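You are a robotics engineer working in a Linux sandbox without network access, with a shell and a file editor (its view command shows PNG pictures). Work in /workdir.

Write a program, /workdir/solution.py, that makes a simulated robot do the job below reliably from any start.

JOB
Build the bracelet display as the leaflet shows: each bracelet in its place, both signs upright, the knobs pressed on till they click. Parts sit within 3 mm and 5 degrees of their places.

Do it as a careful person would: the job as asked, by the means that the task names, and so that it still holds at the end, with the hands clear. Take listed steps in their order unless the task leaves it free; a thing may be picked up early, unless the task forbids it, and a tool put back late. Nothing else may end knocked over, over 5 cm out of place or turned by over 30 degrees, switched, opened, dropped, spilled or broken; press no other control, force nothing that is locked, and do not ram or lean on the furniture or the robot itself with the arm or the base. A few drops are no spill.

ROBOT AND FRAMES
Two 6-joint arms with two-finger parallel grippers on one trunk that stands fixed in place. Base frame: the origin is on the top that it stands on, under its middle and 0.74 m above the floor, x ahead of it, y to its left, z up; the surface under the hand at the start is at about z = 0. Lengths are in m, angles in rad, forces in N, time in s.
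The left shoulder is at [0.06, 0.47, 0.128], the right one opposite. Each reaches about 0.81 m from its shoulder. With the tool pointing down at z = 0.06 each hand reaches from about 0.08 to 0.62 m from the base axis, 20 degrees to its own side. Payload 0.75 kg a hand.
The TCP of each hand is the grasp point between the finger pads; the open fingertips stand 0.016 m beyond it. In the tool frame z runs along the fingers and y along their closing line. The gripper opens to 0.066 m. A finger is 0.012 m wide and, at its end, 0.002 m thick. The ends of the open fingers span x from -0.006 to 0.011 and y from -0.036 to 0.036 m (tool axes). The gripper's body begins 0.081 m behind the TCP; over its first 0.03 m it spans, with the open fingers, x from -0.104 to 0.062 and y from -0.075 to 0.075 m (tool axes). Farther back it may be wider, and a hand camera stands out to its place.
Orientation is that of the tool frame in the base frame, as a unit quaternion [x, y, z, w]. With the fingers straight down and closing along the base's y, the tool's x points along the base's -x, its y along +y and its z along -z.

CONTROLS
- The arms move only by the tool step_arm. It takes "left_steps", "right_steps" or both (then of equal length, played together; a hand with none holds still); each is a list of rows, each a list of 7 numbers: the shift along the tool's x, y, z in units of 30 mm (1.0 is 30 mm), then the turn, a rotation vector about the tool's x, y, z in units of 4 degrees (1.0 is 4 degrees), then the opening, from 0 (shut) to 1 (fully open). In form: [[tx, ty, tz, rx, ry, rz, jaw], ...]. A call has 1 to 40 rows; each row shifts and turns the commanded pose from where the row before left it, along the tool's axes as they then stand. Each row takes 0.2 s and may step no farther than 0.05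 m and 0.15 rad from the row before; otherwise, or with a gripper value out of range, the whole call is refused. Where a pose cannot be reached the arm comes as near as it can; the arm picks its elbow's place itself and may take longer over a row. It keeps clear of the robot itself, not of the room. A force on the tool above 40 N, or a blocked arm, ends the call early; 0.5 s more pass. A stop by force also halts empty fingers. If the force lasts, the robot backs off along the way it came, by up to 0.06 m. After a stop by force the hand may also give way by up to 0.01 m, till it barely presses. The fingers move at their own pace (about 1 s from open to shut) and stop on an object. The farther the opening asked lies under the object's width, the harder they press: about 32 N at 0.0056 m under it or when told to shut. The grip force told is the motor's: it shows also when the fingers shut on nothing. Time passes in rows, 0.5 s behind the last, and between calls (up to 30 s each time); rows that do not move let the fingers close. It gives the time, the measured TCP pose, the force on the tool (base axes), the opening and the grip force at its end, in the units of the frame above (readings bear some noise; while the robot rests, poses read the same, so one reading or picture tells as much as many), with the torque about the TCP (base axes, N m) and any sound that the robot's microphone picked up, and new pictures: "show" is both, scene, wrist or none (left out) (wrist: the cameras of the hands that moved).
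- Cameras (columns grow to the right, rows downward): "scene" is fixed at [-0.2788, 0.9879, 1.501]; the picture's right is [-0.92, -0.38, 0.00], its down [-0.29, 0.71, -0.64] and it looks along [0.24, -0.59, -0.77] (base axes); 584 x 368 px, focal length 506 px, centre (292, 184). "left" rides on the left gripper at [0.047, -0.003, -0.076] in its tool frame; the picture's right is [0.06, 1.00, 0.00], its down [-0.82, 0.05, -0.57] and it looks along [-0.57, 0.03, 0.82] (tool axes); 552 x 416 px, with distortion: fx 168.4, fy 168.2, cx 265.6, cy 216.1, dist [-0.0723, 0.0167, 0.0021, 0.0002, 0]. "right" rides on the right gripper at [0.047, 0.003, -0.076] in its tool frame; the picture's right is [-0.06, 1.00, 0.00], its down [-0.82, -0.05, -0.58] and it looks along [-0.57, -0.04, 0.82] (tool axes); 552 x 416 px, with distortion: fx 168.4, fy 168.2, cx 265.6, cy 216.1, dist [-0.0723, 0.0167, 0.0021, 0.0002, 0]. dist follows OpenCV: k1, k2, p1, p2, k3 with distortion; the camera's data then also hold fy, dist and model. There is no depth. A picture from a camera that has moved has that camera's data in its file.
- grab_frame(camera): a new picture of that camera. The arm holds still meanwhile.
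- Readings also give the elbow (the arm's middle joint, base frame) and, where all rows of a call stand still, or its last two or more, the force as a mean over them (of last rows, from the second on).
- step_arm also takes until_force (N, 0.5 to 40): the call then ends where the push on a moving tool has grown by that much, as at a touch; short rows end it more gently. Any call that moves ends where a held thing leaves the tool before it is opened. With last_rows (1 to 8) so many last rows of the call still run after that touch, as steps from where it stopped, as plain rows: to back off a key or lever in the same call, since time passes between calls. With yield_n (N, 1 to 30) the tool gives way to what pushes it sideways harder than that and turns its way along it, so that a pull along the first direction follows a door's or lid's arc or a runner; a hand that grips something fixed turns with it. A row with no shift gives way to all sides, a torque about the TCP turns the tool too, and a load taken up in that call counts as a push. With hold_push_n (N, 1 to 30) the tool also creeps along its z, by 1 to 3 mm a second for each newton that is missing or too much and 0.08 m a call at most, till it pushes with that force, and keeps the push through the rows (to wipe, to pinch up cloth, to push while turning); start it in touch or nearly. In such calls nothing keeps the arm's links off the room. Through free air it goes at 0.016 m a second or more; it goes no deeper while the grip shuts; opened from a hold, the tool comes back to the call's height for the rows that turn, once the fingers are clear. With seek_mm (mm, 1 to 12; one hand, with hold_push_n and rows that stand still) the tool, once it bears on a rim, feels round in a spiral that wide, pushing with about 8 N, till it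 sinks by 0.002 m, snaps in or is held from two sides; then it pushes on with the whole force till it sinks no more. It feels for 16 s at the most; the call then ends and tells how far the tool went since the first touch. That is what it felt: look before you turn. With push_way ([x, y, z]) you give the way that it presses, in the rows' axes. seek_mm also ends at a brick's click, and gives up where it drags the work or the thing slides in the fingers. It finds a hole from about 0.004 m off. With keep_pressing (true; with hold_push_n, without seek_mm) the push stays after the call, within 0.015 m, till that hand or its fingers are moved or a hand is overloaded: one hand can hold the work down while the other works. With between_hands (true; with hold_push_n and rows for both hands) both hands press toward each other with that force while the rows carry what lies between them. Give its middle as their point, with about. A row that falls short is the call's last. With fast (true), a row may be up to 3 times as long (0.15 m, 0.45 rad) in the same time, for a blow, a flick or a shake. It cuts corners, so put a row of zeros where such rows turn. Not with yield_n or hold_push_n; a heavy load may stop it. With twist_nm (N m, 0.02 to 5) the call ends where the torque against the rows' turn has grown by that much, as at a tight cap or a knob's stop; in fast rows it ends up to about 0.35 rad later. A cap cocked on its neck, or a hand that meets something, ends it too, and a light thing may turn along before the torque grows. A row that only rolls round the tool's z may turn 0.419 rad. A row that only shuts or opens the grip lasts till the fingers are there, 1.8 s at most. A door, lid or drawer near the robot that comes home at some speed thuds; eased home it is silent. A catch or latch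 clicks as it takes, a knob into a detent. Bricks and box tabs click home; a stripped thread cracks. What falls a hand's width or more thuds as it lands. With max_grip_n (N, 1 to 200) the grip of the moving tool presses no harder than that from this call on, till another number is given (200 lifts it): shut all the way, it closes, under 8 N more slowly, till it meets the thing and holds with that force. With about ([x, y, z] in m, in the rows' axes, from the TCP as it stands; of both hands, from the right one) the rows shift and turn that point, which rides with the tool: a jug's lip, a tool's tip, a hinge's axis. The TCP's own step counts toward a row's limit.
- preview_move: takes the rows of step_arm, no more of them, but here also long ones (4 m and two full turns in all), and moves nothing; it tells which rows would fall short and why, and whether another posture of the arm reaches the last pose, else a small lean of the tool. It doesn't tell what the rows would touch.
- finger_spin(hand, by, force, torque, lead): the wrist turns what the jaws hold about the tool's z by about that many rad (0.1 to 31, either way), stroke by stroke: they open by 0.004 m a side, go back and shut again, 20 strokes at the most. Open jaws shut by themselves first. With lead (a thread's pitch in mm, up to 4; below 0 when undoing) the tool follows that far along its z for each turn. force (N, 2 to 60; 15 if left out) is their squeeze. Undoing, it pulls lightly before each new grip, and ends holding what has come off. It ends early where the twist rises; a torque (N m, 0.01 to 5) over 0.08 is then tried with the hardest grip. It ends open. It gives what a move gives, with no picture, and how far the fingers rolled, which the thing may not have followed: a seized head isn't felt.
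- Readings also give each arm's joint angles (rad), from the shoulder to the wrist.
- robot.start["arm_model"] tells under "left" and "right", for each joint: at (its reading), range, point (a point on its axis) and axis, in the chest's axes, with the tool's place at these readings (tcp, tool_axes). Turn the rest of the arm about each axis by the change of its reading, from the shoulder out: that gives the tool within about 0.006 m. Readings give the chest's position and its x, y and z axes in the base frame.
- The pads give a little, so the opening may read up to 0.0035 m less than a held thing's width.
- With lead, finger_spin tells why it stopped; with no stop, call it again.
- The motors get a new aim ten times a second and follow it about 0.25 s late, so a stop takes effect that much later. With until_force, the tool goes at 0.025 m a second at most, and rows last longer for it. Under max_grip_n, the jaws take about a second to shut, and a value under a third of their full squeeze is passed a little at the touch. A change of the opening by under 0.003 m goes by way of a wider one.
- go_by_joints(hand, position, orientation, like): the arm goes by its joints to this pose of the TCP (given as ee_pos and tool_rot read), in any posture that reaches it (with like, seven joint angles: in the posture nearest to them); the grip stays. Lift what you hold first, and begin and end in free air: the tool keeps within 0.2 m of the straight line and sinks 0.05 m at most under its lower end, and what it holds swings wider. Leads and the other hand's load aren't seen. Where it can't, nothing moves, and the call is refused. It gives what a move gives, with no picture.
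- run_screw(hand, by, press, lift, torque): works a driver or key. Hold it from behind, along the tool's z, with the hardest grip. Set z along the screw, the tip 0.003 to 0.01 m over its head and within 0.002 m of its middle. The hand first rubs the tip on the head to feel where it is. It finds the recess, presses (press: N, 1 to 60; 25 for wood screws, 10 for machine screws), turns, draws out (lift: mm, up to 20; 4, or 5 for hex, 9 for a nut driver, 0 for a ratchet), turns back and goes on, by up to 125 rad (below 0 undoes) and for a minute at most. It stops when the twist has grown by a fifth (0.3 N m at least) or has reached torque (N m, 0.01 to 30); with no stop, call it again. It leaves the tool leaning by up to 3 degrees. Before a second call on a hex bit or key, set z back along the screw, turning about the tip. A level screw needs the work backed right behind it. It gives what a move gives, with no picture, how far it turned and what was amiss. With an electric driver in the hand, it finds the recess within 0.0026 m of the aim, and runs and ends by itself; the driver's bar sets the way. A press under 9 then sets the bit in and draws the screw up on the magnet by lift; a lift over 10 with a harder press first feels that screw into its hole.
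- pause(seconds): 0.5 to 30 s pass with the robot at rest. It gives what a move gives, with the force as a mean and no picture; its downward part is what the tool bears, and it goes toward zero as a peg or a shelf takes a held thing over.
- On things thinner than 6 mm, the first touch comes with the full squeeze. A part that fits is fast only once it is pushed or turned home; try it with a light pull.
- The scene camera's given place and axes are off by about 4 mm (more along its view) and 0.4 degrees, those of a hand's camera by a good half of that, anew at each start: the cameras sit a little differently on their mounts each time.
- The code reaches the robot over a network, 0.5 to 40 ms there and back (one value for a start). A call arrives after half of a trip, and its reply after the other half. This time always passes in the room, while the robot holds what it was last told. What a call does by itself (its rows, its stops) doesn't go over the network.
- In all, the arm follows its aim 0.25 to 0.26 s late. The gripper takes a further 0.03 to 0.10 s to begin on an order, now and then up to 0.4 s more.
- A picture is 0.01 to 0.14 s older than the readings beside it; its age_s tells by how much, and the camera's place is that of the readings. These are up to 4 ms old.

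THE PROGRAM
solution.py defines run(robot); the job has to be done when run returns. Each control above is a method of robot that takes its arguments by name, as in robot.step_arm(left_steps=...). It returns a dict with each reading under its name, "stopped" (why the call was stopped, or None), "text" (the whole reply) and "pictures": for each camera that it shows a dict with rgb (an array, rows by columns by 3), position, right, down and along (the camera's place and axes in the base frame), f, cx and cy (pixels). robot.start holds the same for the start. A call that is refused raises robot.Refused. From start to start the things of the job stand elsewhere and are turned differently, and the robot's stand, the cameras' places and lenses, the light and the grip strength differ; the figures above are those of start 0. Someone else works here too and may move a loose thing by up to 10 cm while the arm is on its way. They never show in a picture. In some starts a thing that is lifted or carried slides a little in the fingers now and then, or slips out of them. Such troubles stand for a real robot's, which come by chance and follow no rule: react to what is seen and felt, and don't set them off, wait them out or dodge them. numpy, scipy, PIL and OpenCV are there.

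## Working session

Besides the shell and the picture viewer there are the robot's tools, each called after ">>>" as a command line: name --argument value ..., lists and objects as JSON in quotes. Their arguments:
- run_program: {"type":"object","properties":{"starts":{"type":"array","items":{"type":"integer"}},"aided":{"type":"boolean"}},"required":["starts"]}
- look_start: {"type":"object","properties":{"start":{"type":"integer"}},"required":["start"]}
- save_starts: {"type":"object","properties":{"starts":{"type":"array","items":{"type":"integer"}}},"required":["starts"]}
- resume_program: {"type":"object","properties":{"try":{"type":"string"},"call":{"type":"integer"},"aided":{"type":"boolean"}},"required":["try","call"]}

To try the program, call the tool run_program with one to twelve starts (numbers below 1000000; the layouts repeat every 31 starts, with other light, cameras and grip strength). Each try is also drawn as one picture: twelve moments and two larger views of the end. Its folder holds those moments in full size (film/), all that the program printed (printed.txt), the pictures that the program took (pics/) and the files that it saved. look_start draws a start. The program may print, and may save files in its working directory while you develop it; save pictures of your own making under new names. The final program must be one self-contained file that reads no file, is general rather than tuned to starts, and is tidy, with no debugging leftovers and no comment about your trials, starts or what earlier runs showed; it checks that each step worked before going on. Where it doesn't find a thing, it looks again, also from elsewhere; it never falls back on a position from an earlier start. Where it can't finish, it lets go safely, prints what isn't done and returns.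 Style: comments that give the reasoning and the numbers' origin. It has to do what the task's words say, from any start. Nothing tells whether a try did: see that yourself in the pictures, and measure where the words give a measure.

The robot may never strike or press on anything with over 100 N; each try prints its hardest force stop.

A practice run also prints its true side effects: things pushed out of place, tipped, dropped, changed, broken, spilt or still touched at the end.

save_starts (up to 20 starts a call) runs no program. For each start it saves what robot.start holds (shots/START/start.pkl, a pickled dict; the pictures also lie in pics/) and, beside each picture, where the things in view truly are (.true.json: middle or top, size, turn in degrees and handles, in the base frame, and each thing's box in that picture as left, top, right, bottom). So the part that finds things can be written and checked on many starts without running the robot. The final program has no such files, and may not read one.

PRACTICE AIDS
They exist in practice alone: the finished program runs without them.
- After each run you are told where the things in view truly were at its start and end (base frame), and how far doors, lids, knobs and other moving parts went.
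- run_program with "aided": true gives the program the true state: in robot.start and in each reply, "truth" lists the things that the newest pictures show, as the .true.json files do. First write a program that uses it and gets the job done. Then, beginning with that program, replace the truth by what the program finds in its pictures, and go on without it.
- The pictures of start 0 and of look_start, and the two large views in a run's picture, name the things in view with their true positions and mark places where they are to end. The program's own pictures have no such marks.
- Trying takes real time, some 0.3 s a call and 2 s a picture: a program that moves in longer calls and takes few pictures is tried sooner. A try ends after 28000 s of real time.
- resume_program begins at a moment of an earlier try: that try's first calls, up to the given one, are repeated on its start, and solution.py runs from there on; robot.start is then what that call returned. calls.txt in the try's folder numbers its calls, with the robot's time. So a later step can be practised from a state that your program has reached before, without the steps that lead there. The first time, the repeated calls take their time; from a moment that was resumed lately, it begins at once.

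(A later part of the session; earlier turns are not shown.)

```bash
cd /workdir && cat src/25_parts.py src/30_arm.py
```

```text
# ------------------------------------------------------------------ the parts (mm; measured in pictures)

WALNUT = Paint([(-1.7, -0.55), (0.07, 0.45), (-0.08, 0.4)])
BEECH = Paint([(-0.9, -0.1), (0.12, 0.35), (0.25, 0.6)])
BRASS = Paint([(-1.3, -0.2), (0.12, 0.3), (0.65, 1.5)], fringe=1.0)      # at its rim it mirrors what is behind it
BLACK = Paint([(-3, -1.0), (-0.15, 0.1), (-0.3, 0.1)])
CREAM = Paint([(-0.8, 0.4), (0.0, 0.15), (0.02, 0.25)])
TABLE = Paint([(-0.5, 0.5), (-0.06, 0.06), (-0.12, 0.1)])
CORDS = {"purple": Paint([(-1.8, -0.5), (0.12, 0.4), (-0.8, -0.33)]), "teal": Paint([(-1.8, -0.6), (-1.1, -0.35), (-0.7, -0.2)]),
         "pink": Paint([(-1.3, -0.2), (0.45, 0.9), (-0.12, 0.06)]), "yellow": Paint([(-1.5, -0.4), (0.05, 0.2), (0.6, 1.5)]),
         "grey": Paint([(-1.2, -0.6), (-0.09, 0), (-0.2, -0.03)], rough=True),
         "white": Paint([(-0.4, 0.1), (-0.06, 0.02), (-0.1, 0.02)], rough=True)}


def rectangle(length, width, band=0, middle=0):
    """A stencil's area: a rectangle, or a band round it."""
    def area(x, y):
        beyond = np.maximum(np.abs(x - middle) - length / 2, np.abs(y) - width / 2)
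        return (beyond > 0) & (beyond < band) if band else beyond < 0
    return area


def annuli(*bounds):
    return lambda x, y: np.any([(np.hypot(x, y) >= inner) & (np.hypot(x, y) < outer) for inner, outer in bounds], axis=0)


class Solid:
    """A block or a round post to keep clear of, as it stands in its thing's axes."""

    def __init__(self, low, high, length=0, width=0, radius=0, x=0, y=0, lean=0):
        self.pose = turn(1, lean) @ shift(x * MM, y * MM, (low + high) / 2 * MM)
        self.half, self.radius = np.array([length, width, high - low]) / 2 * MM, radius * MM
        ends = (low - high) / 2, (high - low) / 2
        self.hull = apply(self.pose, lathe([(radius, z) for z in ends], 12) if radius else
                          box((-length / 2, length / 2), (-width / 2, width / 2), ends))

    def distance(self, pose, points):
        beyond = np.abs(apply(inverse(pose @ self.pose), points)) - self.half
        x, y, z = beyond[..., 0], beyond[..., 1], beyond[..., 2]
        side = np.hypot(np.maximum(x, 0), np.maximum(y, 0)) + np.minimum(np.maximum(x, y), 0) - self.radius
        return np.hypot(np.maximum(side, 0), np.maximum(z, 0)) + np.minimum(np.maximum(side, z), 0)

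    def balls(self):
        """Balls (x, y, z, radius) that fill it, well enough."""
        half = self.half + [self.radius, self.radius, 0]
        radius = max(half.min(), 6 * MM)
        axes = [np.linspace(-reach, reach, int(np.ceil(1.3 * reach / radius)) + 1) for reach in np.maximum(half - radius, 0)]
        centres = apply(self.pose, np.array(list(itertools.product(*axes))))
        return np.c_[centres, np.full(len(centres), radius)]


# Spreads for Fit: a thing that is where it should be; one that lies flat somewhere near; one that may lie anyhow.
SNUG = [1.5 * MM, 1.5 * MM, 0.5 * MM, 0.003, 0.003, 0.02]
LEVEL = [10 * MM, 10 * MM, 0.7 * MM, 0.004, 0.004, 0.15]
LOOSE = [10 * MM] * 3 + [0.15] * 3


def plainest(fits):
    """Of fits with more and more freedom, a freer one counts only if it explains clearly more of the outline."""
    for rank, fit in enumerate(fits):
        fit.support -= 0.07 * rank
    return max(fits, key=lambda fit: fit.support)


class Thing:
    """Something on the table. Its origin is the middle of its underside; its pose is None while it is not known."""

    yaws = [0.0]       # at which its stencils are tried
    spread = LEVEL
    enough = 0.5       # the least support with which it counts as seen

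    def __init__(self, name):
        self.name, self.pose, self.mounted = name, None, False
        self.last_seen = None      # where to begin looking for it

    def hull(self):
        return [solid.hull for solid in self.solids]

    def guesses(self, pose):
        """The ways it may lie where the stencils have found it."""
        return [pose]

    def measure(self, views, pose, others, reach, spreads=None):
        """The pose within the reach (m) that fits the pictures best, and its support."""
        distance = min(np.linalg.norm(view.pose[:3, 3] - pose[:3, 3]) for view in views)
        reach = min(16, reach * views[0].focal[0] / distance)
        fit = plainest([Fit(self, pose, views, spread, reach, others=others) for spread in spreads or [self.spread]])
        return fit.pose, fit.support * min(1, fit.shown / 15)

    def lose(self):
        if self.pose is not None:
            self.pose, self.last_seen = None, self.pose[:3, 3] * [1, 1, 0]


class Base(Thing):
    """x points to its back; the price slot is at its front."""

    PEGS = [shift(14 * MM, side * 62 * MM, 22 * MM) for side in (1, -1)]      # left and right, as seen from the front
    paint = WALNUT
    faces = [([rounded_box((-60, 60), (-115, 115), (1, 21.2), 3.2)], WALNUT)] + [
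        ([apply(peg, lathe([(6, -1), (6, 20), (3.9, 22)], 16))], BEECH) for peg in PEGS]
    stencils, yaws = [(15, rectangle(112, 222), rectangle(130, 240, 20))], np.arange(0, 180, 6) * DEG
    solids = [Solid(0, 22, 120, 230), Solid(0, 31, 14, 59, x=-44.5)] + [Solid(0, 44, radius=6, x=14, y=y) for y in (62, -62)]

    def guesses(self, pose):
        return [pose, pose @ turn(2, np.pi)]


class Leaflet(Thing):
    """The tent card, which leans back. Its origin lies under its dark print of the display from above."""

    LEAN = 26 * DEG
    paint = WALNUT
    faces = [([apply(turn(1, LEAN), box((0, 0.1), (-65.5, 65.5), (13, 81)))], WALNUT)]
    stencils = [(z, rectangle(6, 125, middle=0.49 * z), lambda x, y, z=z: (np.abs(x - 0.49 * z) < 4) & (np.abs(np.abs(y) - 80) < 10))
                for z in (18, 30, 67)] + [(z, lambda x, y: x > np.inf, rectangle(6, 125, middle=0.49 * z)) for z in (3, 82)]
    yaws = np.arange(-30, 31, 6) * DEG
    solids = [Solid(0, 297, 60, 420, x=30, y=103, lean=LEAN), Solid(0, 150, 100, 420, x=143, y=103)]


class Holder(Thing):
    """The stand in which the two signs come, 30 mm to either side of its middle."""

    SLOTS = {"header sign": shift(0, 30 * MM, 10 * MM), "price sign": shift(0, -30 * MM, 10 * MM)}
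    paint = Paint([(-1.3, -0.4), (0.08, 0.3), (0.05, 0.4)])
    faces = [([box((-42, 42), (-45, 45), (0, 7))], paint), ([box((-35, 35), (28.5, 31.5), (10, 60))], BLACK)]
    stencils, yaws = [(7, rectangle(78, 84), rectangle(92, 98, 15))], np.arange(0, 180, 10) * DEG
    solids = [Solid(0, 19, 84, 90)]

    def guesses(self, pose):
        return [pose @ turn(2, k * np.pi / 2) for k in range(4)]


YAWS = np.arange(24) * 15 * DEG
LEANS = np.arange(-36, 49, 12) * DEG


class Grip:
    """A way to hold a part (mm), at each of the YAWS and LEANS: the height of the fingertips, the width between them, and
    how far they open. within: how far the hand's yaw may be from the given one, or its opposite. lean: the best, and the
    scale. aside: off the part's middle, along the closing line. back: the open fingers go down and up this far behind."""

    def __init__(self, height, width, opening, yaw=0, within=90, lean=(0, 35), aside=0, back=0):
        self.height, self.width, self.opening, self.back = height * MM, width * MM, opening * MM, back * MM
        self.grasps, self.approaches = (flat(0, 0, YAWS[:, None], self.height) @ shift(-behind, aside * MM)
                                        @ turn(1, np.pi - LEANS) @ shift(*-TIP) for behind in (0, self.back))
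        askew = np.abs(wrap(2 * (YAWS[:, None] - yaw * DEG))) / 2 / DEG
        self.dislike = np.where(askew < within + 1, ((LEANS / DEG - lean[0]) / lean[1]) ** 2, np.inf)


class Part(Thing):
    """A thing that is to be mounted. place: its pose in the base's axes. depth: how far it goes down into or over what takes it.
    catches: the heights over its place at which it may catch on the way down."""

    turns = range(24)      # by which steps of 15 degrees it may be turned in its place
    slots = None           # if it can't stand on the table: where on the base it may be set down on its way

    def __init__(self, name, place, depth, catches):
        super().__init__(name)
        self.place, self.depth, self.catches = place, depth * MM, np.array(catches) * MM
        self.taken_from, self.times_fitted = None, 0
        self.failed = []      # the grasps with which something went wrong

    def rise(self, grip):
        """How far the hand rises from the grasp: till the fingertips are 25 mm over the part, and till it is off its seat."""
        return max(np.vstack(self.hull())[:, 2].max() + 25 * MM - grip.height, (self.pose[2, 3] > 15 * MM) * (self.depth + 20 * MM))

    def misplacement(self, base):
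        """How far it is from its place, as a share of the task's 3 mm and 5 degrees."""
        off, ways = inverse(base @ self.place) @ self.pose, len(self.turns)
        askew = wrap(heading(off) * ways) / ways if ways < len(YAWS) else 0
        return max(np.linalg.norm(off[:3, 3]) / (3 * MM), np.hypot(tilt(off), askew) / (5 * DEG))

    def measure_held(self, view, held, lifted):
        """Its pose in the tool's axes, and the support. One picture hardly tells its distance; but before it is lifted its height
        is known, and afterwards it can only slide down or up between the pads, and swivel."""
        x, _, z = view.tool[2, :3]
        plumb = view.tool @ shift(*TIP) @ turn(1, np.arctan2(x, z))
        spread = [0.4 * MM, 0.3 * MM, 3 * MM, 0.01, 0.08, 0.01] if lifted else [1.5 * MM, 0.5 * MM, 0.5 * MM, 0.01, 0.02, 0.02]
        fit = Fit(self, view.tool @ held, [view], spread, 14 if lifted else 8, plumb)
        return inverse(view.tool) @ fit.pose, fit.support


class Roll(Part):
    grips = [Grip(50, 36, 58, lean=(24, 24))]      # leaning, the camera sees past it to the peg
    paint = BEECH
    faces = [([lathe([(18, 0), (18, 69), (12.3, 76)]), lathe([(4.9, 76), (4.9, 86.3)], 16),
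               lathe([(3.4, 86), (3.4, 95), (1.5, 97)], 16)], BEECH)]
    stencils = [(z, annuli((0, 15)), annuli((24, 36))) for z in (10, 35, 60)]
    solids = [Solid(0, 75, radius=18), Solid(0, 97, radius=5)]

    def hull(self):
        return self.faces[0][0]

    def __init__(self, peg):
        super().__init__("display roll", peg, 22, [22])


class Bracelet(Part):
    """x points to its knot."""

    # From outside, where the open fingers barely pass, and not on the knot; or, to get it out of a corner, by its cord.
    grips = [Grip(4, 62, 66, within=45, back=22)] + [Grip(4, 8, 26, within=60, aside=aside) for aside in (27, -27)]
    turns = [0]
    stencils = [(9, annuli((24, 30)), annuli((0, 14), (40, 48)))]
    solids = [Solid(0, 18, radius=32), Solid(3, 15, radius=6, x=33)]
    HULL = hoop([(22, 0), (22, 18), (33, 18), (33, 0)], 12) + [solids[1].hull]

    def __init__(self, colour, peg, layer, knot):
        low = 18 * layer
        super().__init__(colour + " bracelet", peg @ flat(0, 0, (180 + knot) * DEG, low * MM), 97 - low, [65 - low])
        self.paint, self.braid = CORDS[colour], None
        self.faces = [(RING, self.paint)]

    def hull(self):
        return self.HULL

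    def measure(self, views, pose, others, reach, spreads=None):
        pose, clearness, self.knot_shown = fit_ring(views, pose, others, reach)
        circle = apply(pose, lathe([(27, 9), (27, 15)], 60))
        matches = [view.read(self.paint.map(view), pixels[view.shows(pixels, view.covered(others), circle[:, 2])])
                   for view in views for pixels in [view.project(circle)]]
        return pose, clearness * np.mean(np.concatenate(matches + [[0]]))

    def measure_held(self, view, held, lifted):
        if lifted:
            return self.braid.follow(view, held)
        self.braid = Braid(view, held)
        return held, 1.0


class Bar(Part):
    """x runs along it. It is held by the rails on its top, so that the fingers stay clear of whatever it lies on."""

    PLACE, SLOT = (flat(14 * MM, 0, np.pi / 2, z * MM) for z in (100, 110))
    grips, turns = [Grip(12, 13, 30, within=0, lean=(0, 17))], [0, 12]
    paint = WALNUT
    faces = [([box((-82.5, 82.5), y, (0, 7.7)) for y in ((-14.1, -6), (6, 14.1))] + [box((-39, 39), (-6.7, 6.7), (7, 18.7))]
              + [box(x, (-7, 7), (0, 7.7)) for x in ((-82.5, -68), (-56, 56), (68, 82.5))]
              + [piece + [x * MM, 0, 0] for x in (-62, 62) for piece in hoop([(5.5, 0), (5.5, 7.7), (9, 7.7), (9, 0)], 10)], WALNUT)]
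    stencils, yaws = [(12, rectangle(156, 22), rectangle(175, 40, 12))], np.arange(0, 180, 4) * DEG
    solids = [Solid(0, 8, 165, 28.4), Solid(0, 19, 78, 13.4)]
    spread = LOOSE

    def __init__(self):
        super().__init__("top bar", self.PLACE, 19, [19, 9])      # on the pins' tips, and on their steps

    def guesses(self, pose):
        """It may lie flat, or lean on its rest along its length or across."""
        return [pose @ shift(z=7 * MM) @ turn(0, roll * DEG) @ turn(1, pitch * DEG)
                for roll, pitch in ((0, 0), (0, 10), (0, -10), (30, 0), (-30, 0))]


class Knob(Part):
    grips = [Grip(4, 22, 40, lean=(-24, 24))]      # at this lean the camera is straight above it
    paint = BRASS
    faces = [([lathe([(11, 0), (11, 14), (9, 18), (6.3, 21)])], BRASS)]
    stencils = [(10, annuli((0, 9)), annuli((17, 26)))]
    solids = [Solid(0, 21, radius=11)]

    def __init__(self, peg):
        super().__init__("brass knob", peg @ shift(z=88 * MM), 9, [10])

    def misplacement(self, base):
        """Only its click tells that it is on."""
        return 0.0 if self.mounted else np.inf


class Sign(Part):
    """It stands upright, with x along its width. Both of its sides are printed. It is held by its edges, if the fingers
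    open that far, or by its faces."""

    turns = [0, 12]
    spread = [3 * MM, 3 * MM, 0.7 * MM, 0.005, 0.005, 0.05]

    def __init__(self, name, place, length, height, paint, slots):
        super().__init__(name, place, 9, [7])
        self.paint, self.slots = paint, slots
        self.grips = [Grip(height - 20, length, length + 12, 90, 0)] * (length < 53) + [Grip(height - 18, 3, 18, within=0)]
        self.faces = [([box((-length / 2, length / 2), (-1.5, 1.5), (0, height))], paint)]
        self.solids = [Solid(0, height, length, 3)]


def parts_in_order():
    """The leaflet's steps 2 to 8. Its knots point to the front, turned by so many degrees to the right."""
    left, right = Base.PEGS
    return [Roll(left), Roll(right), Bracelet("purple", left, 0, 25), Bracelet("teal", right, 0, -25), Bracelet("pink", left, 1, 0),
            Bracelet("yellow", right, 1, 0), Bracelet("white", left, 2, -25), Bracelet("grey", right, 2, 25), Bar(), Knob(left), Knob(right),
            Sign("price sign", flat(-44.5 * MM, 0, np.pi / 2, 22 * MM), 50, 40, CREAM, [Bar.SLOT]),
            Sign("header sign", Bar.SLOT, 70, 50, BLACK, [])]


# ------------------------------------------------------------------ an arm

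class Interrupted(Exception):
    """A step can't go on as it was planned."""


class Arm:
    """Kinematics and motion. Joint angles are as the motors read them; poses are the true ones."""

    JOINTS = [0, 1, 3, 4, 5, 6]      # the third of the seven listed joints does not move
    GIVE = np.array([4, 3.5, 3.5, 14, 14, 14]) / 1000      # rad per N m, from how far the joints sag under the arm's weight

    def __init__(self, robot, side):
        self.robot, self.side = robot, side
        start = robot.start
        model = start["arm_model"][side]
        points = np.array(model["point"])
        self.shoulder = points[1] + start["chest position"]
        upper = points[3] - points[1]
        self.upper, self.fore = np.linalg.norm(upper), np.linalg.norm(points[5] - points[3])
        self.hand = np.linalg.norm(model["tcp"] - points[5])
        self.sign = np.where([1, 0, 0, 1, 0, 1], np.sign(model["axis"][0][2]), 1.0)      # the left arm is mirrored
        waist = self.sign[0] * model["at"][0]
        self.crook = np.arctan2(upper[:2] @ [np.cos(waist), np.sin(waist)], upper[2]) - model["at"][1]
        self.limits = np.array(model["range"])[self.JOINTS]
        self.offsets = np.zeros(6)      # true angles less read ones; calibration finds them
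        self.heard = []
        self.take(start)
        # The task's figures for the camera's mount; calibration refines it.
        self.given_mount = shift(47 * MM, 2.9 * MM * self.sign[0], -75.4 * MM)
        self.given_mount[:3, :3] = Rotation.from_matrix(np.array(
            [[-0.06, -0.817, -0.5736], [0.9982, -0.049, -0.0348], [0, -0.5746, 0.8184]])
            * np.outer([1, self.sign[0], 1], [self.sign[0], 1, 1])).as_matrix()
        self.mount = self.given_mount
        self.command = self.joints.copy()
        self.command_known = False
        self.way = np.ones(6)           # which way each joint was last driven
        self.learnt = np.zeros((2, 6))  # what the lag has beyond the usual, for each way
        self.jaw, self.parked = 1.0, False
        self.part = self.held = None    # what is in the fingers, and its pose in the tool's axes

    def take(self, reply):
        self.reply = reply
        joints = np.array(reply[self.side + "_joint angles"])[self.JOINTS]
        # The tool's pose is told more finely than the angles (0.1 mm against 1.5 mrad), so it is used to refine them.
        pose = shift(*reply[self.side + "_ee_pos"])
        pose[:3, :3] = Rotation.from_quat(reply[self.side + "_tool_rot"]).as_matrix()
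        gaps = difference(self.forward(joints + 1e-6 * np.eye(7, 6, -1)), pose) / np.repeat([0.1 * MM, 0.7e-3], 3)
        slopes = (gaps[1:] - gaps[0]) / 1e-6
        self.joints = joints - np.linalg.solve(slopes @ slopes.T + np.eye(6) / 1.5e-3 ** 2, slopes @ gaps[0])
        self.opening = reply[self.side + "_grip_width"]
        self.heard += [reply["heard"]] if "heard" in reply else []

    def forward(self, angles):
        q = np.moveaxis(angles * self.sign, -1, 0)
        return (shift(*self.shoulder) @ turn(2, q[0]) @ turn(1, q[1] + self.crook) @ shift(z=self.upper)
                @ turn(1, q[2] - self.crook) @ shift(z=self.fore)
                @ turn(2, q[3]) @ turn(1, q[4]) @ turn(2, q[5]) @ shift(z=self.hand))

    def tool(self, joints=None):
        return self.forward((self.joints if joints is None else joints) + self.offsets)

    def balls(self, joints, opening, load=None):
        """Balls round the hand with its load (given in tool axes), and round the forearm and the upper arm."""
        finger = FINGER_BALLS + [0, opening / 2, 0, 0]
        tool = self.tool(joints)
        hand = moved(tool, np.vstack([finger, finger * [1, -1, 1, 1], PALM_BALLS] + ([] if load is None else [load])))
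        elbow = apply(shift(*self.shoulder) @ turn(2, self.sign[0] * joints[..., 0]) @ turn(1, joints[..., 1] + self.crook), self.upper * UP)
        wrist = apply(tool, -self.hand * UP)
        links = [np.insert(a + share * (b - a), 3, 0.04, -1) for a, b in ((wrist, elbow), (elbow, self.shoulder)) for share in (0.2, 0.4, 0.6, 0.8, 1)]
        return hand, np.stack(links[:5], -2), np.stack(links[5:], -2)

    def solve(self, pose):
        """Joints (elbow up) for the pose(s), and the room left to the nearest limit in rad; below 0: out of reach."""
        wrist = pose[..., :3, 3] - self.hand * pose[..., :3, 2] - self.shoulder
        waist, radius = np.arctan2(wrist[..., 1], wrist[..., 0]), np.hypot(wrist[..., 0], wrist[..., 1])
        cosine = ((wrist ** 2).sum(-1) - self.upper ** 2 - self.fore ** 2) / (2 * self.upper * self.fore)
        bend = np.arccos(np.clip(cosine, -1, 1))
        rise = np.arctan2(radius, wrist[..., 2]) - np.arctan2(self.fore * np.sin(bend), self.upper + self.fore * np.cos(bend))
        rest = turn(1, -rise - bend) @ turn(2, -waist) @ pose
        joints = self.sign * np.stack([waist, rise - self.crook, bend + self.crook, np.arctan2(rest[..., 1, 2], rest[..., 0, 2]),
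                                       np.arccos(np.clip(rest[..., 2, 2], -1, 1)), np.arctan2(rest[..., 2, 1], -rest[..., 2, 0])], -1)
        joints = joints - self.offsets
        room = np.minimum(joints - self.limits[:, 0], self.limits[:, 1] - joints).min(-1) - 0.06      # 0.06: the largest lag
        # A nearly straight elbow or wrist turns small moves into wide swings.
        room = np.minimum(room, np.minimum((np.where(cosine < 1, bend, 1 - cosine) - 0.4) / 3, joints[..., 4] - 0.3))
        return joints, np.minimum(room, 1.9 - np.abs(joints[..., 3]))

    def raised(self, joints, height, inwards=0.0):
        """The posture with the tool that much higher; drawn in towards the shoulder as far as is asked, or needed."""
        tool = self.tool(joints)
        for back in np.arange(inwards, 0.2, 0.02):
            found, room = self.solve(shift(*(height * UP - back * unit(tool[:3, 3] - self.shoulder) * [1, 1, 0])) @ tool)
            if room > -0.05 and np.abs(found - joints).max() < 1.5:
                return found
        return joints

    def lag(self, joints, way):
        """How far a command has to lead the joints that are driven this way: sag and friction, as measured in free air."""
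        radius = self.upper * np.sin(joints[1] + self.crook) + self.fore * np.sin(joints[1] + joints[2])
        sag = np.array([0, -49 * radius, -5, 0, 0, 0])
        friction = np.array([3, 11 + 17 * radius, 9, 3, 3, 3.5])
        return (sag + way * friction) / 1000 + np.where(way > 0, *self.learnt)

    def rows_to(self, command):
        """The rows that take the commanded pose to these joint angles."""
        for count in itertools.count(int(np.abs(command - self.command).sum() / 0.3) + 1):
            poses = self.forward(np.linspace(self.command, command, count + 1))
            steps = inverse(poses[:-1]) @ poses[1:]
            shifts, turns = steps[:, :3, 3], Rotation.from_matrix(steps[:, :3, :3]).as_rotvec()
            if np.linalg.norm(shifts, axis=1).max() < 0.045 and np.linalg.norm(turns, axis=1).max() < 0.14:      # a row's limits
                break
        rows = np.c_[shifts / 0.03, turns / (4 * DEG), np.full(count, self.jaw)].tolist()
        self.command = command
        return rows

    def send(self, rows, **options):
        for first in range(0, len(rows), 40):
            last_part = first + 40 >= len(rows)
            self.take(self.robot.step_arm(**{self.side + "_steps": rows[first:first + 40]}, **(options if last_part else {})))
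            if self.reply["stopped"] or "short" in self.reply["text"]:
                self.lose_command()
                raise Interrupted(self.reply["stopped"] or "a pose was not reached")

    def lose_command(self):
        """The robot has moved the commanded pose by itself: guess it, until anchor() sets it anew."""
        self.command = self.joints + (self.lag(self.joints, self.way) + self.lag(self.joints, -self.way)) / 2
        self.command_known = False

    def anchor(self):
        """Rows are relative; go_by_joints is absolute, so it makes the commanded pose known. Free air only."""
        if not self.command_known:
            pose = self.forward(self.command)
            try:
                self.take(self.robot.go_by_joints(hand=self.side, position=pose[:3, 3].tolist(), like=np.insert(self.command, 2, 0).tolist(),
                                                  orientation=Rotation.from_matrix(pose[:3, :3]).as_quat().tolist()))
                self.command_known = not self.reply["stopped"]
            except self.robot.Refused:
                pass

    def follow(self, path, still=0, **options):
        """Drive through these joint angles, each joint led by its lag."""
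        rows, last = [], self.joints
        for joints in path:
            moving = np.abs(joints - last) > 0.0015      # one encoder count
            self.way = np.where(moving, np.sign(joints - last), self.way)
            last = np.where(moving, joints, last)
            rows += self.rows_to(joints + self.lag(joints, self.way))
        self.send(rows + [[0.0] * 6 + [float(self.jaw)]] * still, **options)

    def line(self, pose, step=0.02, start=None):
        """Joints along the straight line to the pose."""
        start = self.tool() if start is None else start
        way = difference(pose, start)
        count = int(max(np.linalg.norm(way[:3]) / step, np.linalg.norm(way[3:]) / 0.12)) + 1
        joints, room = self.solve(np.array([nudged(start, way * k / count) for k in range(1, count + 1)]))
        if room.min() < -0.05 or np.abs(np.diff(joints, axis=0)).max(initial=0) > 1:
            raise Interrupted("a pose is out of reach")
        return joints

    def rise(self, height):
        """Straight up, as far as the arm reaches."""
        for step in np.diff(np.linspace(0, height, int(height / 0.04) + 2)):
            self.follow(np.linspace(self.joints, self.raised(self.joints, step), 4)[1:])

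    def settle(self, pose, point=TIP, within=1.0 * MM):
        """Come to rest with this point of the tool at its place; gives the error left.

        What is left in free air is lag that wasn't allowed for, and is learnt; not so if the tool stays too high: that is a touch.
        """
        goal, before, held_up = self.solve(pose)[0], self.learnt.copy(), 0
        for attempt in range(9):
            error = apply(self.tool(), point) - apply(pose, point)
            askew = np.linalg.norm(difference(self.tool(), pose)[3:])
            held_up = held_up + 1 if attempt and error[2] > 1.5 * MM else 0
            if held_up == 4:
                self.learnt = before
            if held_up == 4 or attempt == 8 or (np.hypot(*error[:2]) < within and abs(error[2]) < 1.5 * MM and askew < 0.7 * DEG):
                return error
            if attempt:
                rows = (self.way < 0).astype(int), np.arange(6)
                self.learnt[rows] = np.clip(self.learnt[rows] + 0.6 * (goal - self.joints), -0.015, 0.015)
            self.follow([goal])

    def press(self, pose, force):
        """Press straight down from this pose. A command that just lay lower would push outwards too, as the joints give unequally."""
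        joints = self.solve(pose)[0]
        levers = (self.tool(joints) - self.tool(joints + 1e-6 * np.eye(6)))[:, 2, 3] / 1e-6
        self.way = np.where(np.abs(levers) > 0.02, np.sign(levers), self.way)
        self.send(self.rows_to(joints + self.lag(joints, self.way) + self.GIVE * levers * force))

    def grip(self, opening, still=1, **options):
        self.jaw = np.clip(opening / FULL_OPENING, 0, 1)
        self.send([[0.0] * 6 + [float(self.jaw)]] * still, **options)

    def look(self):
        return View(self.robot.grab_frame(camera=self.side)["pictures"][self.side], self)
```

```bash
cd /workdir && cat src/40_calibration.py src/50_world.py src/60_eyes.py
```

```text
# ------------------------------------------------------------------ calibration

class Calibration:
    """Finds each arm's joint offsets and its camera's mount.

    The fingers' outline ties the camera to the tool. The base, a plate of known size that lies flat on the table,
    is the target: seen from several postures, it has to come out at one place.
    """

    def __init__(self, arms):
        self.arms = arms
        self.mounts = {arm: np.zeros(6) for arm in arms}
        self.places = []         # x, y and yaw of the base; a new one whenever it has been moved
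        self.evidence = []       # (arm, place, misfit as a function of the arm's values and the base's pose, weight)
        for arm in arms:         # the fingertips lie no more than "some millimetres" from where they are read
            def stray(own, base, arm=arm, joints=arm.joints):
                return (arm.forward(joints + own[:, :6]) - arm.forward(joints))[:, :3, 3]
            self.evidence.append((arm, None, stray, np.eye(3) / (4 * MM) ** 2))

    def see_fingers(self, view):
        """Fit the mount to the straight edges of the fingers."""
        arm = view.arm
        points, along, outwards = [], [], []
        for side in (-1, 1):
            for a, b, out in FINGER_EDGES:
                count = int(np.linalg.norm(np.subtract(b, a)) / 5) + 4
                points.append((np.linspace(a, b, count) * MM + [0, view.opening / 2, 0]) * [1, side, 1])
                along += [unit(points[-1][-1] - points[-1][0])] * count
                outwards += [out] * count
        points, along, outwards = np.vstack(points), np.array(along), np.array(outwards)

        def seen(step, points):
            view.pose = nudged(arm.given_mount, step)
            return view.project(points)

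        step, spread = self.mounts[arm], np.repeat([2 * MM, 0.2 * DEG], 3)      # the task's figures for the mount's error
        for reach in (16, 12, 8, 5, 3, 3):
            pixels = seen(step, points)
            normals = view.normals(points, along)[1]
            normals *= np.sign(((view.project(points + 1e-4 * outwards) - pixels) * normals).sum(1))[:, None]
            found, merit = view.edges(pixels, normals, reach, BLACK)
            scale = max(0.3, reach / 6)
            result = least_squares(lambda s: np.r_[((seen(s, points) - found) * normals).sum(1) * (merit > 0.25) / scale, s / spread / 2],
                                   step, loss="cauchy", x_scale=spread)
            step = result.x
        good = np.mean((np.abs(result.fun[:-6]) < 2) & (merit > 0.25)) > 0.5
        if good:
            self.evidence.append((arm, None, lambda own, base: own[:, 6:] - step, result.jac.T @ result.jac / 4))
            self.solve()
        view.update()
        return good

    def see_base(self, view, fit):
        """Add the base's pose as this picture shows it."""
        arm, joints, seen = view.arm, view.joints, inverse(view.pose) @ fit.pose

        def misfit(own, base):
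            return difference(arm.forward(joints + own[:, :6]) @ nudged(arm.given_mount, own[:, 6:]) @ seen, base)

        noise = np.diag(np.repeat([0.4 * MM, 1.2e-3], 3) ** 2)      # what the encoders' counts leave open
        self.evidence.append((arm, len(self.places) - 1, misfit, np.linalg.inv(fit.doubt() + noise)))
        self.solve()

    def pictures(self, arm):
        """How many pictures of the base the arm has given."""
        return sum(seer is arm and place is not None for seer, place, _, _ in self.evidence)

    def base(self):
        return flat(*self.places[-1])

    def solve(self):
        # The task's 2 to 6 degrees at the tool come mostly from the two rolling joints of the wrist.
        spread = np.tile([0.02, 0.01, 0.01, 0.04, 0.02, 0.04] + [2 * MM] * 3 + [0.2 * DEG] * 3, len(self.arms))
        values = np.concatenate([np.r_[arm.offsets, self.mounts[arm]] for arm in self.arms] + self.places)
        prior = np.diag(np.r_[spread ** -2, np.full(3 * len(self.places), 1e-9)])
        nudges = np.vstack([np.zeros(len(values)), 1e-6 * np.eye(len(values))])
        for _ in range(6):
            matrix, pull = prior.copy(), -prior @ values
            own, places = np.split(values + nudges, [len(spread)], axis=1)
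            for arm, place, misfit, weight in self.evidence:
                base = None if place is None else flat(*places[:, 3 * place:3 * place + 3].T)
                misfits = misfit(own[:, 12 * self.arms.index(arm):][:, :12], base)
                slopes = (misfits[1:] - misfits[0]) / 1e-6
                weight = weight / np.sqrt(1 + misfits[0] @ weight @ misfits[0] / 16)      # no picture pulls harder than one of 4 sigma
                matrix += slopes @ weight @ slopes.T
                pull -= slopes @ weight @ misfits[0]
            values = values + np.linalg.solve(matrix, pull)
        for arm, own in zip(self.arms, values[:len(spread)].reshape(-1, 12)):
            arm.offsets, self.mounts[arm], arm.mount = own[:6], own[6:], nudged(arm.given_mount, own[6:])
        self.places = list(values[len(spread):].reshape(-1, 3))


# ------------------------------------------------------------------ keeping clear

class World:
    """The things that have been found, the clutter that is left over, and ways for the arms between them."""

    MARGIN = 25 * MM      # a hand under way strays from its path by up to half of this
    TRUNK = [Solid(0, 50, radius=55), Solid(0, 100, radius=35), Solid(0, 900, radius=25, x=-5)]
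    FOOT = [Solid(0, 30, radius=105), Solid(0, 160, radius=50)]      # of an arm

    def __init__(self, arms):
        self.arms, self.things, self.clutter = arms, [], None

    def known(self, *but):
        return [thing for thing in self.things if thing.pose is not None and thing not in but]

    def carve(self, views):
        """Clutter is the space up to 6 cm high which no picture shows to be bare table or a known thing."""
        table = grid(*WORK_AREA, 0.01).reshape(-1, 3)
        points = np.vstack([table + z * UP for z in np.arange(0.005, 0.06, 0.01)])
        free, seen = np.zeros((2, len(points)), bool)
        for view in views:
            pixels = view.project(points)
            shown = view.shows(pixels)
            strange = cv2.erode(np.uint8(TABLE.map(view) < 0.3) & (view.covered(self.known()) == 0), np.ones((3, 3), np.uint8))
            free |= shown & (view.read(strange, pixels) == 0)
            seen |= shown
        standing = np.logical_and.accumulate((seen & ~free).reshape(-1, len(table))).ravel()
        self.clutter = cKDTree(np.vstack([points[standing], [0, 0, -1]]))

    def gaps(self, arm, joints, opening, load=None, but=(), at_work=False):
        """For each posture, the distance that the arm keeps from each obstacle; the last is the table.

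        At work the fingers move slowly and are meant to come close, so their distances count up to fourfold.
        """
        hand, forearm, upper = arm.balls(joints, opening, load)
        both = np.concatenate([hand, forearm], -2)
        low, high = both[..., :2].reshape(-1, 2).min(0), both[..., :2].reshape(-1, 2).max(0)

        weights = np.ones(both.shape[-2])
        if at_work:
            weights[:12] = [4, 3, 2.5, 2, 2, 1.5] * 2

        def to_solids(solids, pose, balls=both):
            return np.min([((solid.distance(pose, balls[..., :3]) - balls[..., 3]) * weights[:balls.shape[-2]]).min(-1) for solid in solids], 0)

        def to_balls(others, balls):
            return (np.linalg.norm(balls[..., None, :3] - others[..., None, :, :3], axis=-1) - balls[..., None, 3] - others[..., None, :, 3]).min((-1, -2))

        def doubtful(gap):
            """What is only surmised is avoided, but bars the way only from 4 cm deep on."""
            return 5 * MM + np.where(gap > 0, gap, gap / 8)

        # The robot keeps these balls off a point of the arm's foot: there preview_move begins to refuse.
        guard = moved(arm.tool(joints), np.array([(0, side * (opening / MM / 2 + 4), -38, 151) for side in (-1, 1)] + [(-11, 0, -108, 182)]) * MM)
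        gaps = [to_solids(self.TRUNK, np.eye(4)), to_solids(self.FOOT, shift(*arm.shoulder[:2]), hand), to_balls(upper[..., 1:, :], hand),
                to_balls(np.array([[*arm.shoulder[:2], 35 * MM, 0]]), guard)]
        if not at_work:      # before an arm sets to work, the other one makes way
            other, = (a for a in self.arms if a is not arm)
            gaps.append(to_balls(np.vstack(other.balls(other.joints, other.opening))[::3], both[..., ::2, :]) - 0.04)
        for thing in self.known(*but):
            if isinstance(thing, Leaflet):      # other cards may stand in a row with it
                wall = -apply(inverse(thing.pose @ turn(1, Leaflet.LEAN)), both[..., :3])[..., 0] - both[..., 3]
                gaps += [to_solids(thing.solids, thing.pose), doubtful(np.maximum(wall.clip(-0.01), both[..., 2] - 0.3).min(-1))]
            elif np.linalg.norm(thing.pose[:2, 3] - thing.pose[:2, 3].clip(low, high)) < 0.2:
                gaps.append(to_solids(thing.solids, thing.pose))
        if self.clutter is not None:
            distances = self.clutter.query(hand[..., :3], distance_upper_bound=0.08)[0].clip(0, 1) - hand[..., 3] - 5 * MM
            gaps.append(doubtful(np.maximum(distances, distances * weights[:hand.shape[-2]]).min(-1)))
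        return np.stack(gaps + [(hand[..., 2] - hand[..., 3]).min(-1)], -1)

    def cost(self, arm, poses, opening, but=()):
        """How ill each tool pose suits the arm: 0 with room all round, infinite out of reach or in a collision."""
        joints, room = arm.solve(poses)
        cost = np.full(room.shape, np.inf)
        if (room > 0).any():
            gaps = self.gaps(arm, joints[room > 0], opening, None, but, True)
            crowding = sum(weight * (np.maximum(1 - gaps[:, :-1] / near, 0) ** 2).sum(-1) for weight, near in ((4, self.MARGIN), (10, 8 * MM)))
            cost[room > 0] = np.where(gaps.min(-1) > 0, crowding + np.maximum(1 - room[room > 0] / 0.3, 0) ** 2, np.inf)
        return cost

    def route(self, arm, goal):
        """Joint angles to pass through: straight if that is clear, else with both ends raised, and drawn in if need be."""
        load = None if arm.part is None else moved(arm.held, np.vstack([solid.balls() for solid in arm.part.solids]))
        best, best_lack = None, np.inf
        ways = [(0, 0)] + [(height, inwards) for inwards in (0, 0.06, 0.12) for height in (0.04, 0.08, 0.13, 0.19)]
        for height, inwards in ways:
            corners = [arm.joints] + [arm.raised(end, height, inwards) for end in (arm.joints, goal) if height] + [goal]
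            path = np.vstack([np.linspace(a, b, int(np.abs(b - a) @ [25, 25, 20, 10, 10, 6]) + 2) for a, b in zip(corners, corners[1:])])
            gaps = self.gaps(arm, path, arm.opening, load, [arm.part])
            # Near its ends the way may be as narrow as they are.
            tips = arm.tool(path)[:, :3, 3]
            wanted = np.minimum(*(gaps[end] + 0.3 * np.linalg.norm(tips - tips[end], axis=1)[:, None] for end in (0, -1)))
            lack = (np.minimum(wanted, self.MARGIN) - gaps).max()
            if lack < best_lack - 1 * MM:
                best, best_lack = corners[1:], lack
            if lack < 3 * MM:
                break
        if best_lack > 18 * MM:
            raise Interrupted("no clear way")
        return best

    def free_spots(self, thing, count=10):
        """Places on the table with room for the thing, above all those between the arms."""
        spots = grid((0.1, -0.36), (0.5, 0.22), 0.02).reshape(-1, 3) + 8 * MM * UP
        fixed = [(solid, shift(*arm.shoulder[:2])) for arm in self.arms for solid in self.FOOT] + [(self.TRUNK[0], np.eye(4))]
        solids = fixed + [(solid, other.pose) for other in self.known(thing) for solid in other.solids]
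        room = np.min([solid.distance(pose, spots) for solid, pose in solids] + [self.clutter.query(spots)[0]], 0)
        room -= np.linalg.norm(np.vstack(thing.hull())[:, :2], axis=1).max()
        merit = np.where(room > 10 * MM, np.minimum(room, 0.05) - 0.15 * np.abs(spots[:, 1]), -np.inf)
        for _ in range(count):
            if merit.max() > -np.inf:
                spot = spots[merit.argmax()]
                merit[np.linalg.norm(spots - spot, axis=1) < 0.07] = -np.inf
                yield spot[:2]


# ------------------------------------------------------------------ choosing arm and grasp

class Move:
    """One carry: the arm takes the part with this grip, at this yaw and lean, to the goal. That is a pose on the table or,
    if the part is to be fitted into something, one in the base's axes."""

    def __init__(self, cost, hand, index, goal, fitted, final):
        self.cost, (self.arm, self.grip), self.index, self.goal, self.fitted, self.final = cost, hand, index, goal, fitted, final
        self.grasp, self.approach = self.grip.grasps[index], self.grip.approaches[index]


def plan(world, part, base):
    """The next move towards the part's place. Its first grip is the best; the others are for awkward cases."""
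    move = cheapest_move(world, part, base, part.grips[:1])
    if move.cost > 6 and len(part.grips) > 1:
        move = cheapest_move(world, part, base, part.grips)
    if move.cost == np.inf:
        raise Interrupted(f"no grasp of the {part.name} is in reach and clear")
    return move


def cheapest_move(world, part, base, grips):
    """If no arm can well take the part to its place in one carry, it is first set down where the rest is easy."""
    hands = list(itertools.product(world.arms, grips))

    def costs(pose, rise=None):
        found = {}
        for arm, grip in hands:
            up = rise or part.rise(grip)
            stops = [(1, 0, grip.grasps), (0.3, up / 2, grip.approaches), (0.15, up, grip.approaches), (0.15, up, grip.grasps)]
            found[arm, grip] = sum(weight * world.cost(arm, shift(z=z) @ pose @ poses, grip.opening, [part]) for weight, z, poses in stops)
        return found

    def carry(hand, take, put, turn_steps):
        """The cheapest grasp where the part is turned by so many steps of YAWS: its cost and its index."""
        total = take + np.roll(put, -turn_steps, 0) + hand[1].dislike
        return total.min(), np.unravel_index(total.argmin(), total.shape)

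    takes, puts = costs(part.pose), costs(base @ part.place, part.depth + 20 * MM)
    for hand, index in part.failed:
        if hand in takes:
            takes[hand][index] += 1.5
    moves = [Move(cost, hand, index, part.place @ turn(2, YAWS[k]), True, True)
             for hand in hands for k in part.turns for cost, index in [carry(hand, takes[hand], puts[hand], k)]]
    if min(move.cost for move in moves) > min(map(np.min, takes.values())) + min(map(np.min, puts.values())) + 3:
        fitted = part.slots is not None
        for stop in part.slots if fitted else [flat(*spot) for spot in world.free_spots(part)]:
            there = costs(base @ stop if fitted else stop)
            for k in part.turns if fitted else range(len(YAWS)):
                rest = min(carry(hand, np.roll(there[hand], -k, 0), puts[hand], j)[0] for hand in hands for j in part.turns)
                moves += [Move(cost + rest + 2.5, hand, index, stop @ turn(2, YAWS[k]), fitted, False)
                          for hand in hands for cost, index in [carry(hand, takes[hand], there[hand], k)]]
    return min(moves, key=lambda move: move.cost)


# ------------------------------------------------------------------ finding the things

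class Eyes:
    """Looks with the hand cameras, and keeps the world up to date."""

    SURVEY = [(0.34, 0), (0.16, -12), (0.47, 12)]    # x and lean of the hand: together they show the arm's half of the table
    ASIDE = [0, 0.07, -0.07]                         # each further survey is made from elsewhere

    def __init__(self, robot):
        self.robot = robot
        self.arms = [Arm(robot, "right"), Arm(robot, "left")]
        self.world, self.calibration = World(self.arms), Calibration(self.arms)
        self.base, self.leaflet, self.holder, self.parts = Base("base"), Leaflet("leaflet"), Holder("sign holder"), parts_in_order()
        self.world.things = [self.base, self.leaflet, self.holder] + self.parts

    def travel(self, arm, pose):
        """Through free air to the pose."""
        joints, room = arm.solve(pose)
        if room < -0.05:
            raise Interrupted("a pose is out of reach")
        arm.parked = False
        arm.anchor()
        arm.follow(self.world.route(arm, joints), still=1)

    def clear_way(self, arm=None):
        """Every other arm goes aside, and is high enough there to be clear of all that stands on the table."""
        for other in self.arms:
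            if other is not arm and not other.parked:
                self.travel(other, hand_pose([0.26, 0.45 * np.sign(other.shoulder[1]), 0.26]))
                other.parked = True

    def look_from(self, arm, pose):
        """A list with the picture from this pose; an empty one if the arm can't get there."""
        if pose is None:
            return []
        try:
            self.clear_way(arm)
            self.travel(arm, pose)
        except Interrupted:
            return []
        return [arm.look()]

    def vantage(self, arm, point, bearing, lean, spins, lowest=0.115):
        """The best pose near this one from which the camera looks at the point; angles in degrees, and the bearing counts from
        the shoulder's. The fingertips stay above the lowest height: that of the tallest loose part, wherever that may be."""
        bearing = bearing * DEG + np.arctan2(*(point - arm.shoulder)[1::-1])
        off, spin, distance = (a.ravel() for a in np.meshgrid([0, 10, -10, 20, -20], spins, np.arange(0.10, 0.2, 0.03) + lowest - point[2]))
        poses = (flat(*point[:2], bearing, point[2]) @ turn(1, np.pi - (lean + off) * DEG) @ turn(2, spin * DEG)
                 @ shift(-40 * MM, 0, 76 * MM - distance))      # the camera sits 76 mm behind the TCP, and 47 mm aside
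        costs = self.world.cost(arm, poses, arm.opening, [arm.part]) + np.abs(off) / 20 + np.abs(spin - spins[0]) / 200 + 10 * (distance - distance.min())
        costs[apply(poses, TIP)[:, 2] < lowest] = np.inf
        return poses[costs.argmin()] if costs.min() < 4 else None

    def survey(self, arm, aside):
        """Pictures of the arm's half of the table, from 0.24 m up."""
        y = (-0.29 if arm.side == "right" else 0.16) + aside
        for x, lean in self.SURVEY:
            yield from self.look_from(arm, hand_pose([x, y, 0.24], 0, lean * DEG))

    def find(self, thing, views, low=WORK_AREA[0], high=WORK_AREA[1]):
        """Search the pictures for a thing on the table."""
        others = [other for other in self.world.known(thing) if not (thing is self.base and other.mounted or
                                                                     thing is self.holder and isinstance(other, Sign))]
        places = search(views, thing.paint, thing.stencils, thing.yaws, low, high, others) if views else []
        found = []
        for score, place in places:
            near = [view for view in views if view.shows(view.project(apply(place, lathe([(15, 10)], 6)))).any()]
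            near = sorted(near, key=lambda view: np.linalg.norm(view.pose[:3, 3] - place[:3, 3]))[:3]
            if near and score > max(0.3, 0.7 * places[0][0]):
                found += [(support + 0.3 * score, pose) for guess in thing.guesses(place)
                          for pose, support in [thing.measure(near, guess, others, 12 * MM)] if support > thing.enough]
        if found:
            self.locate(thing, max(found, key=lambda item: item[0])[1])
        return bool(found)

    def locate(self, thing, pose):
        """Note the thing's pose, and that of the parts which stand on it."""
        thing.pose = pose
        for part in self.parts:
            if thing is self.base and part.mounted:
                part.pose = pose @ part.place
            elif thing is self.holder and isinstance(part, Sign) and not part.mounted:
                part.pose = pose @ Holder.SLOTS[part.name]

    def look_around(self, thing, arm, lowest=0.115):
        """Look for the thing round the spot where it was last seen; it is moved by 10 cm at most, or has fallen there."""
        spot, views = thing.last_seen, []
        for bearing, lean in ((0, 10), (60, 25), (-60, 25)):
            new = self.look_from(arm, self.vantage(arm, spot, bearing, lean, [0, 45, -45], lowest))
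            views += new
            if new and len(views) > 1 and self.find(thing, views, spot[:2] - 0.15, spot[:2] + 0.15):
                return True
        return False

    def look_for(self, thing):
        """Look for a thing that isn't where it was: round that spot with either arm, then all over the table."""
        if thing.last_seen is not None:
            for arm in sorted(self.arms, key=lambda arm: np.linalg.norm(arm.shoulder - thing.last_seen)):
                if self.look_around(thing, arm):
                    return True
        return any(self.find(thing, [view for arm in self.arms for view in self.survey(arm, aside)]) for aside in self.ASIDE[::-1])

    def calibrate(self, arm, view):
        """Use this picture of the base to calibrate the arm."""
        def best(guesses):
            return max((Fit(self.base, guess, [view], [0.03] * 3 + [0.1] * 3, 16) for guess in guesses), key=lambda fit: fit.support)

        fit = None if self.base.pose is None else best([self.base.pose])
        if fit is None or fit.support < 0.7:
            fit = best([guess for _, place in search([view], WALNUT, Base.stencils, Base.yaws, *WORK_AREA, count=2)
                        for guess in self.base.guesses(place)])
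        if fit.support < 0.7 or fit.shown < 80:
            return False
        # An arm that isn't calibrated yet sees the base up to 4 cm off; beyond that it has been moved.
        if self.base.pose is None or np.linalg.norm((fit.pose - self.base.pose)[:2, 3]) > (0.02 if self.calibration.pictures(arm) else 0.045):
            self.calibration.places.append(np.r_[fit.pose[:2, 3], heading(fit.pose)])
        self.calibration.see_base(view, fit)
        self.base.pose = self.calibration.base()
        return True

    def begin(self):
        """Calibrate both arms, and find the things."""
        views = []
        for arm in self.arms:
            self.calibration.see_fingers(View(self.robot.start["pictures"][arm.side], arm))
        for arm in self.arms:
            for aside in self.ASIDE:
                for view in self.survey(arm, aside):
                    views.append(view)
                    if not self.calibration.pictures(arm):
                        self.calibrate(arm, view)
                if self.base.pose is not None:
                    break
            else:
                raise Interrupted("the base is not to be found")
            if self.leaflet.pose is None:
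                self.find(self.leaflet, [view.update() for view in views])
            # Postures that differ in every joint, mirrored for the left arm; the last four are spares.
            for bearing, lean, spin in ((0, 10, 70), (-30, 45, -140), (30, 45, -70), (70, 45, -70), (0, -10, 0), (30, 45, 140), (-70, 45, 70),
                                        (-30, 25, 0), (0, 45, 0), (45, 20, 0), (0, 25, -70)):
                if self.calibration.pictures(arm) < 8:
                    pose = self.vantage(arm, self.base.pose[:3, 3] + 0.02 * UP, arm.sign[0] * bearing, lean, [arm.sign[0] * spin], 0.14)
                    for view in self.look_from(arm, pose):
                        self.calibrate(arm, view)
            if self.calibration.pictures(arm) < 3:
                raise Interrupted(f"the {arm.side} hand's camera doesn't get to see the base")
        views = [view.update() for view in views]
        for thing in sorted(self.world.things[1:], key=lambda thing: isinstance(thing, (Bracelet, Knob))):      # the large ones first
            if not isinstance(thing, Sign):
                self.find(thing, views)
        self.world.carve(views)
```

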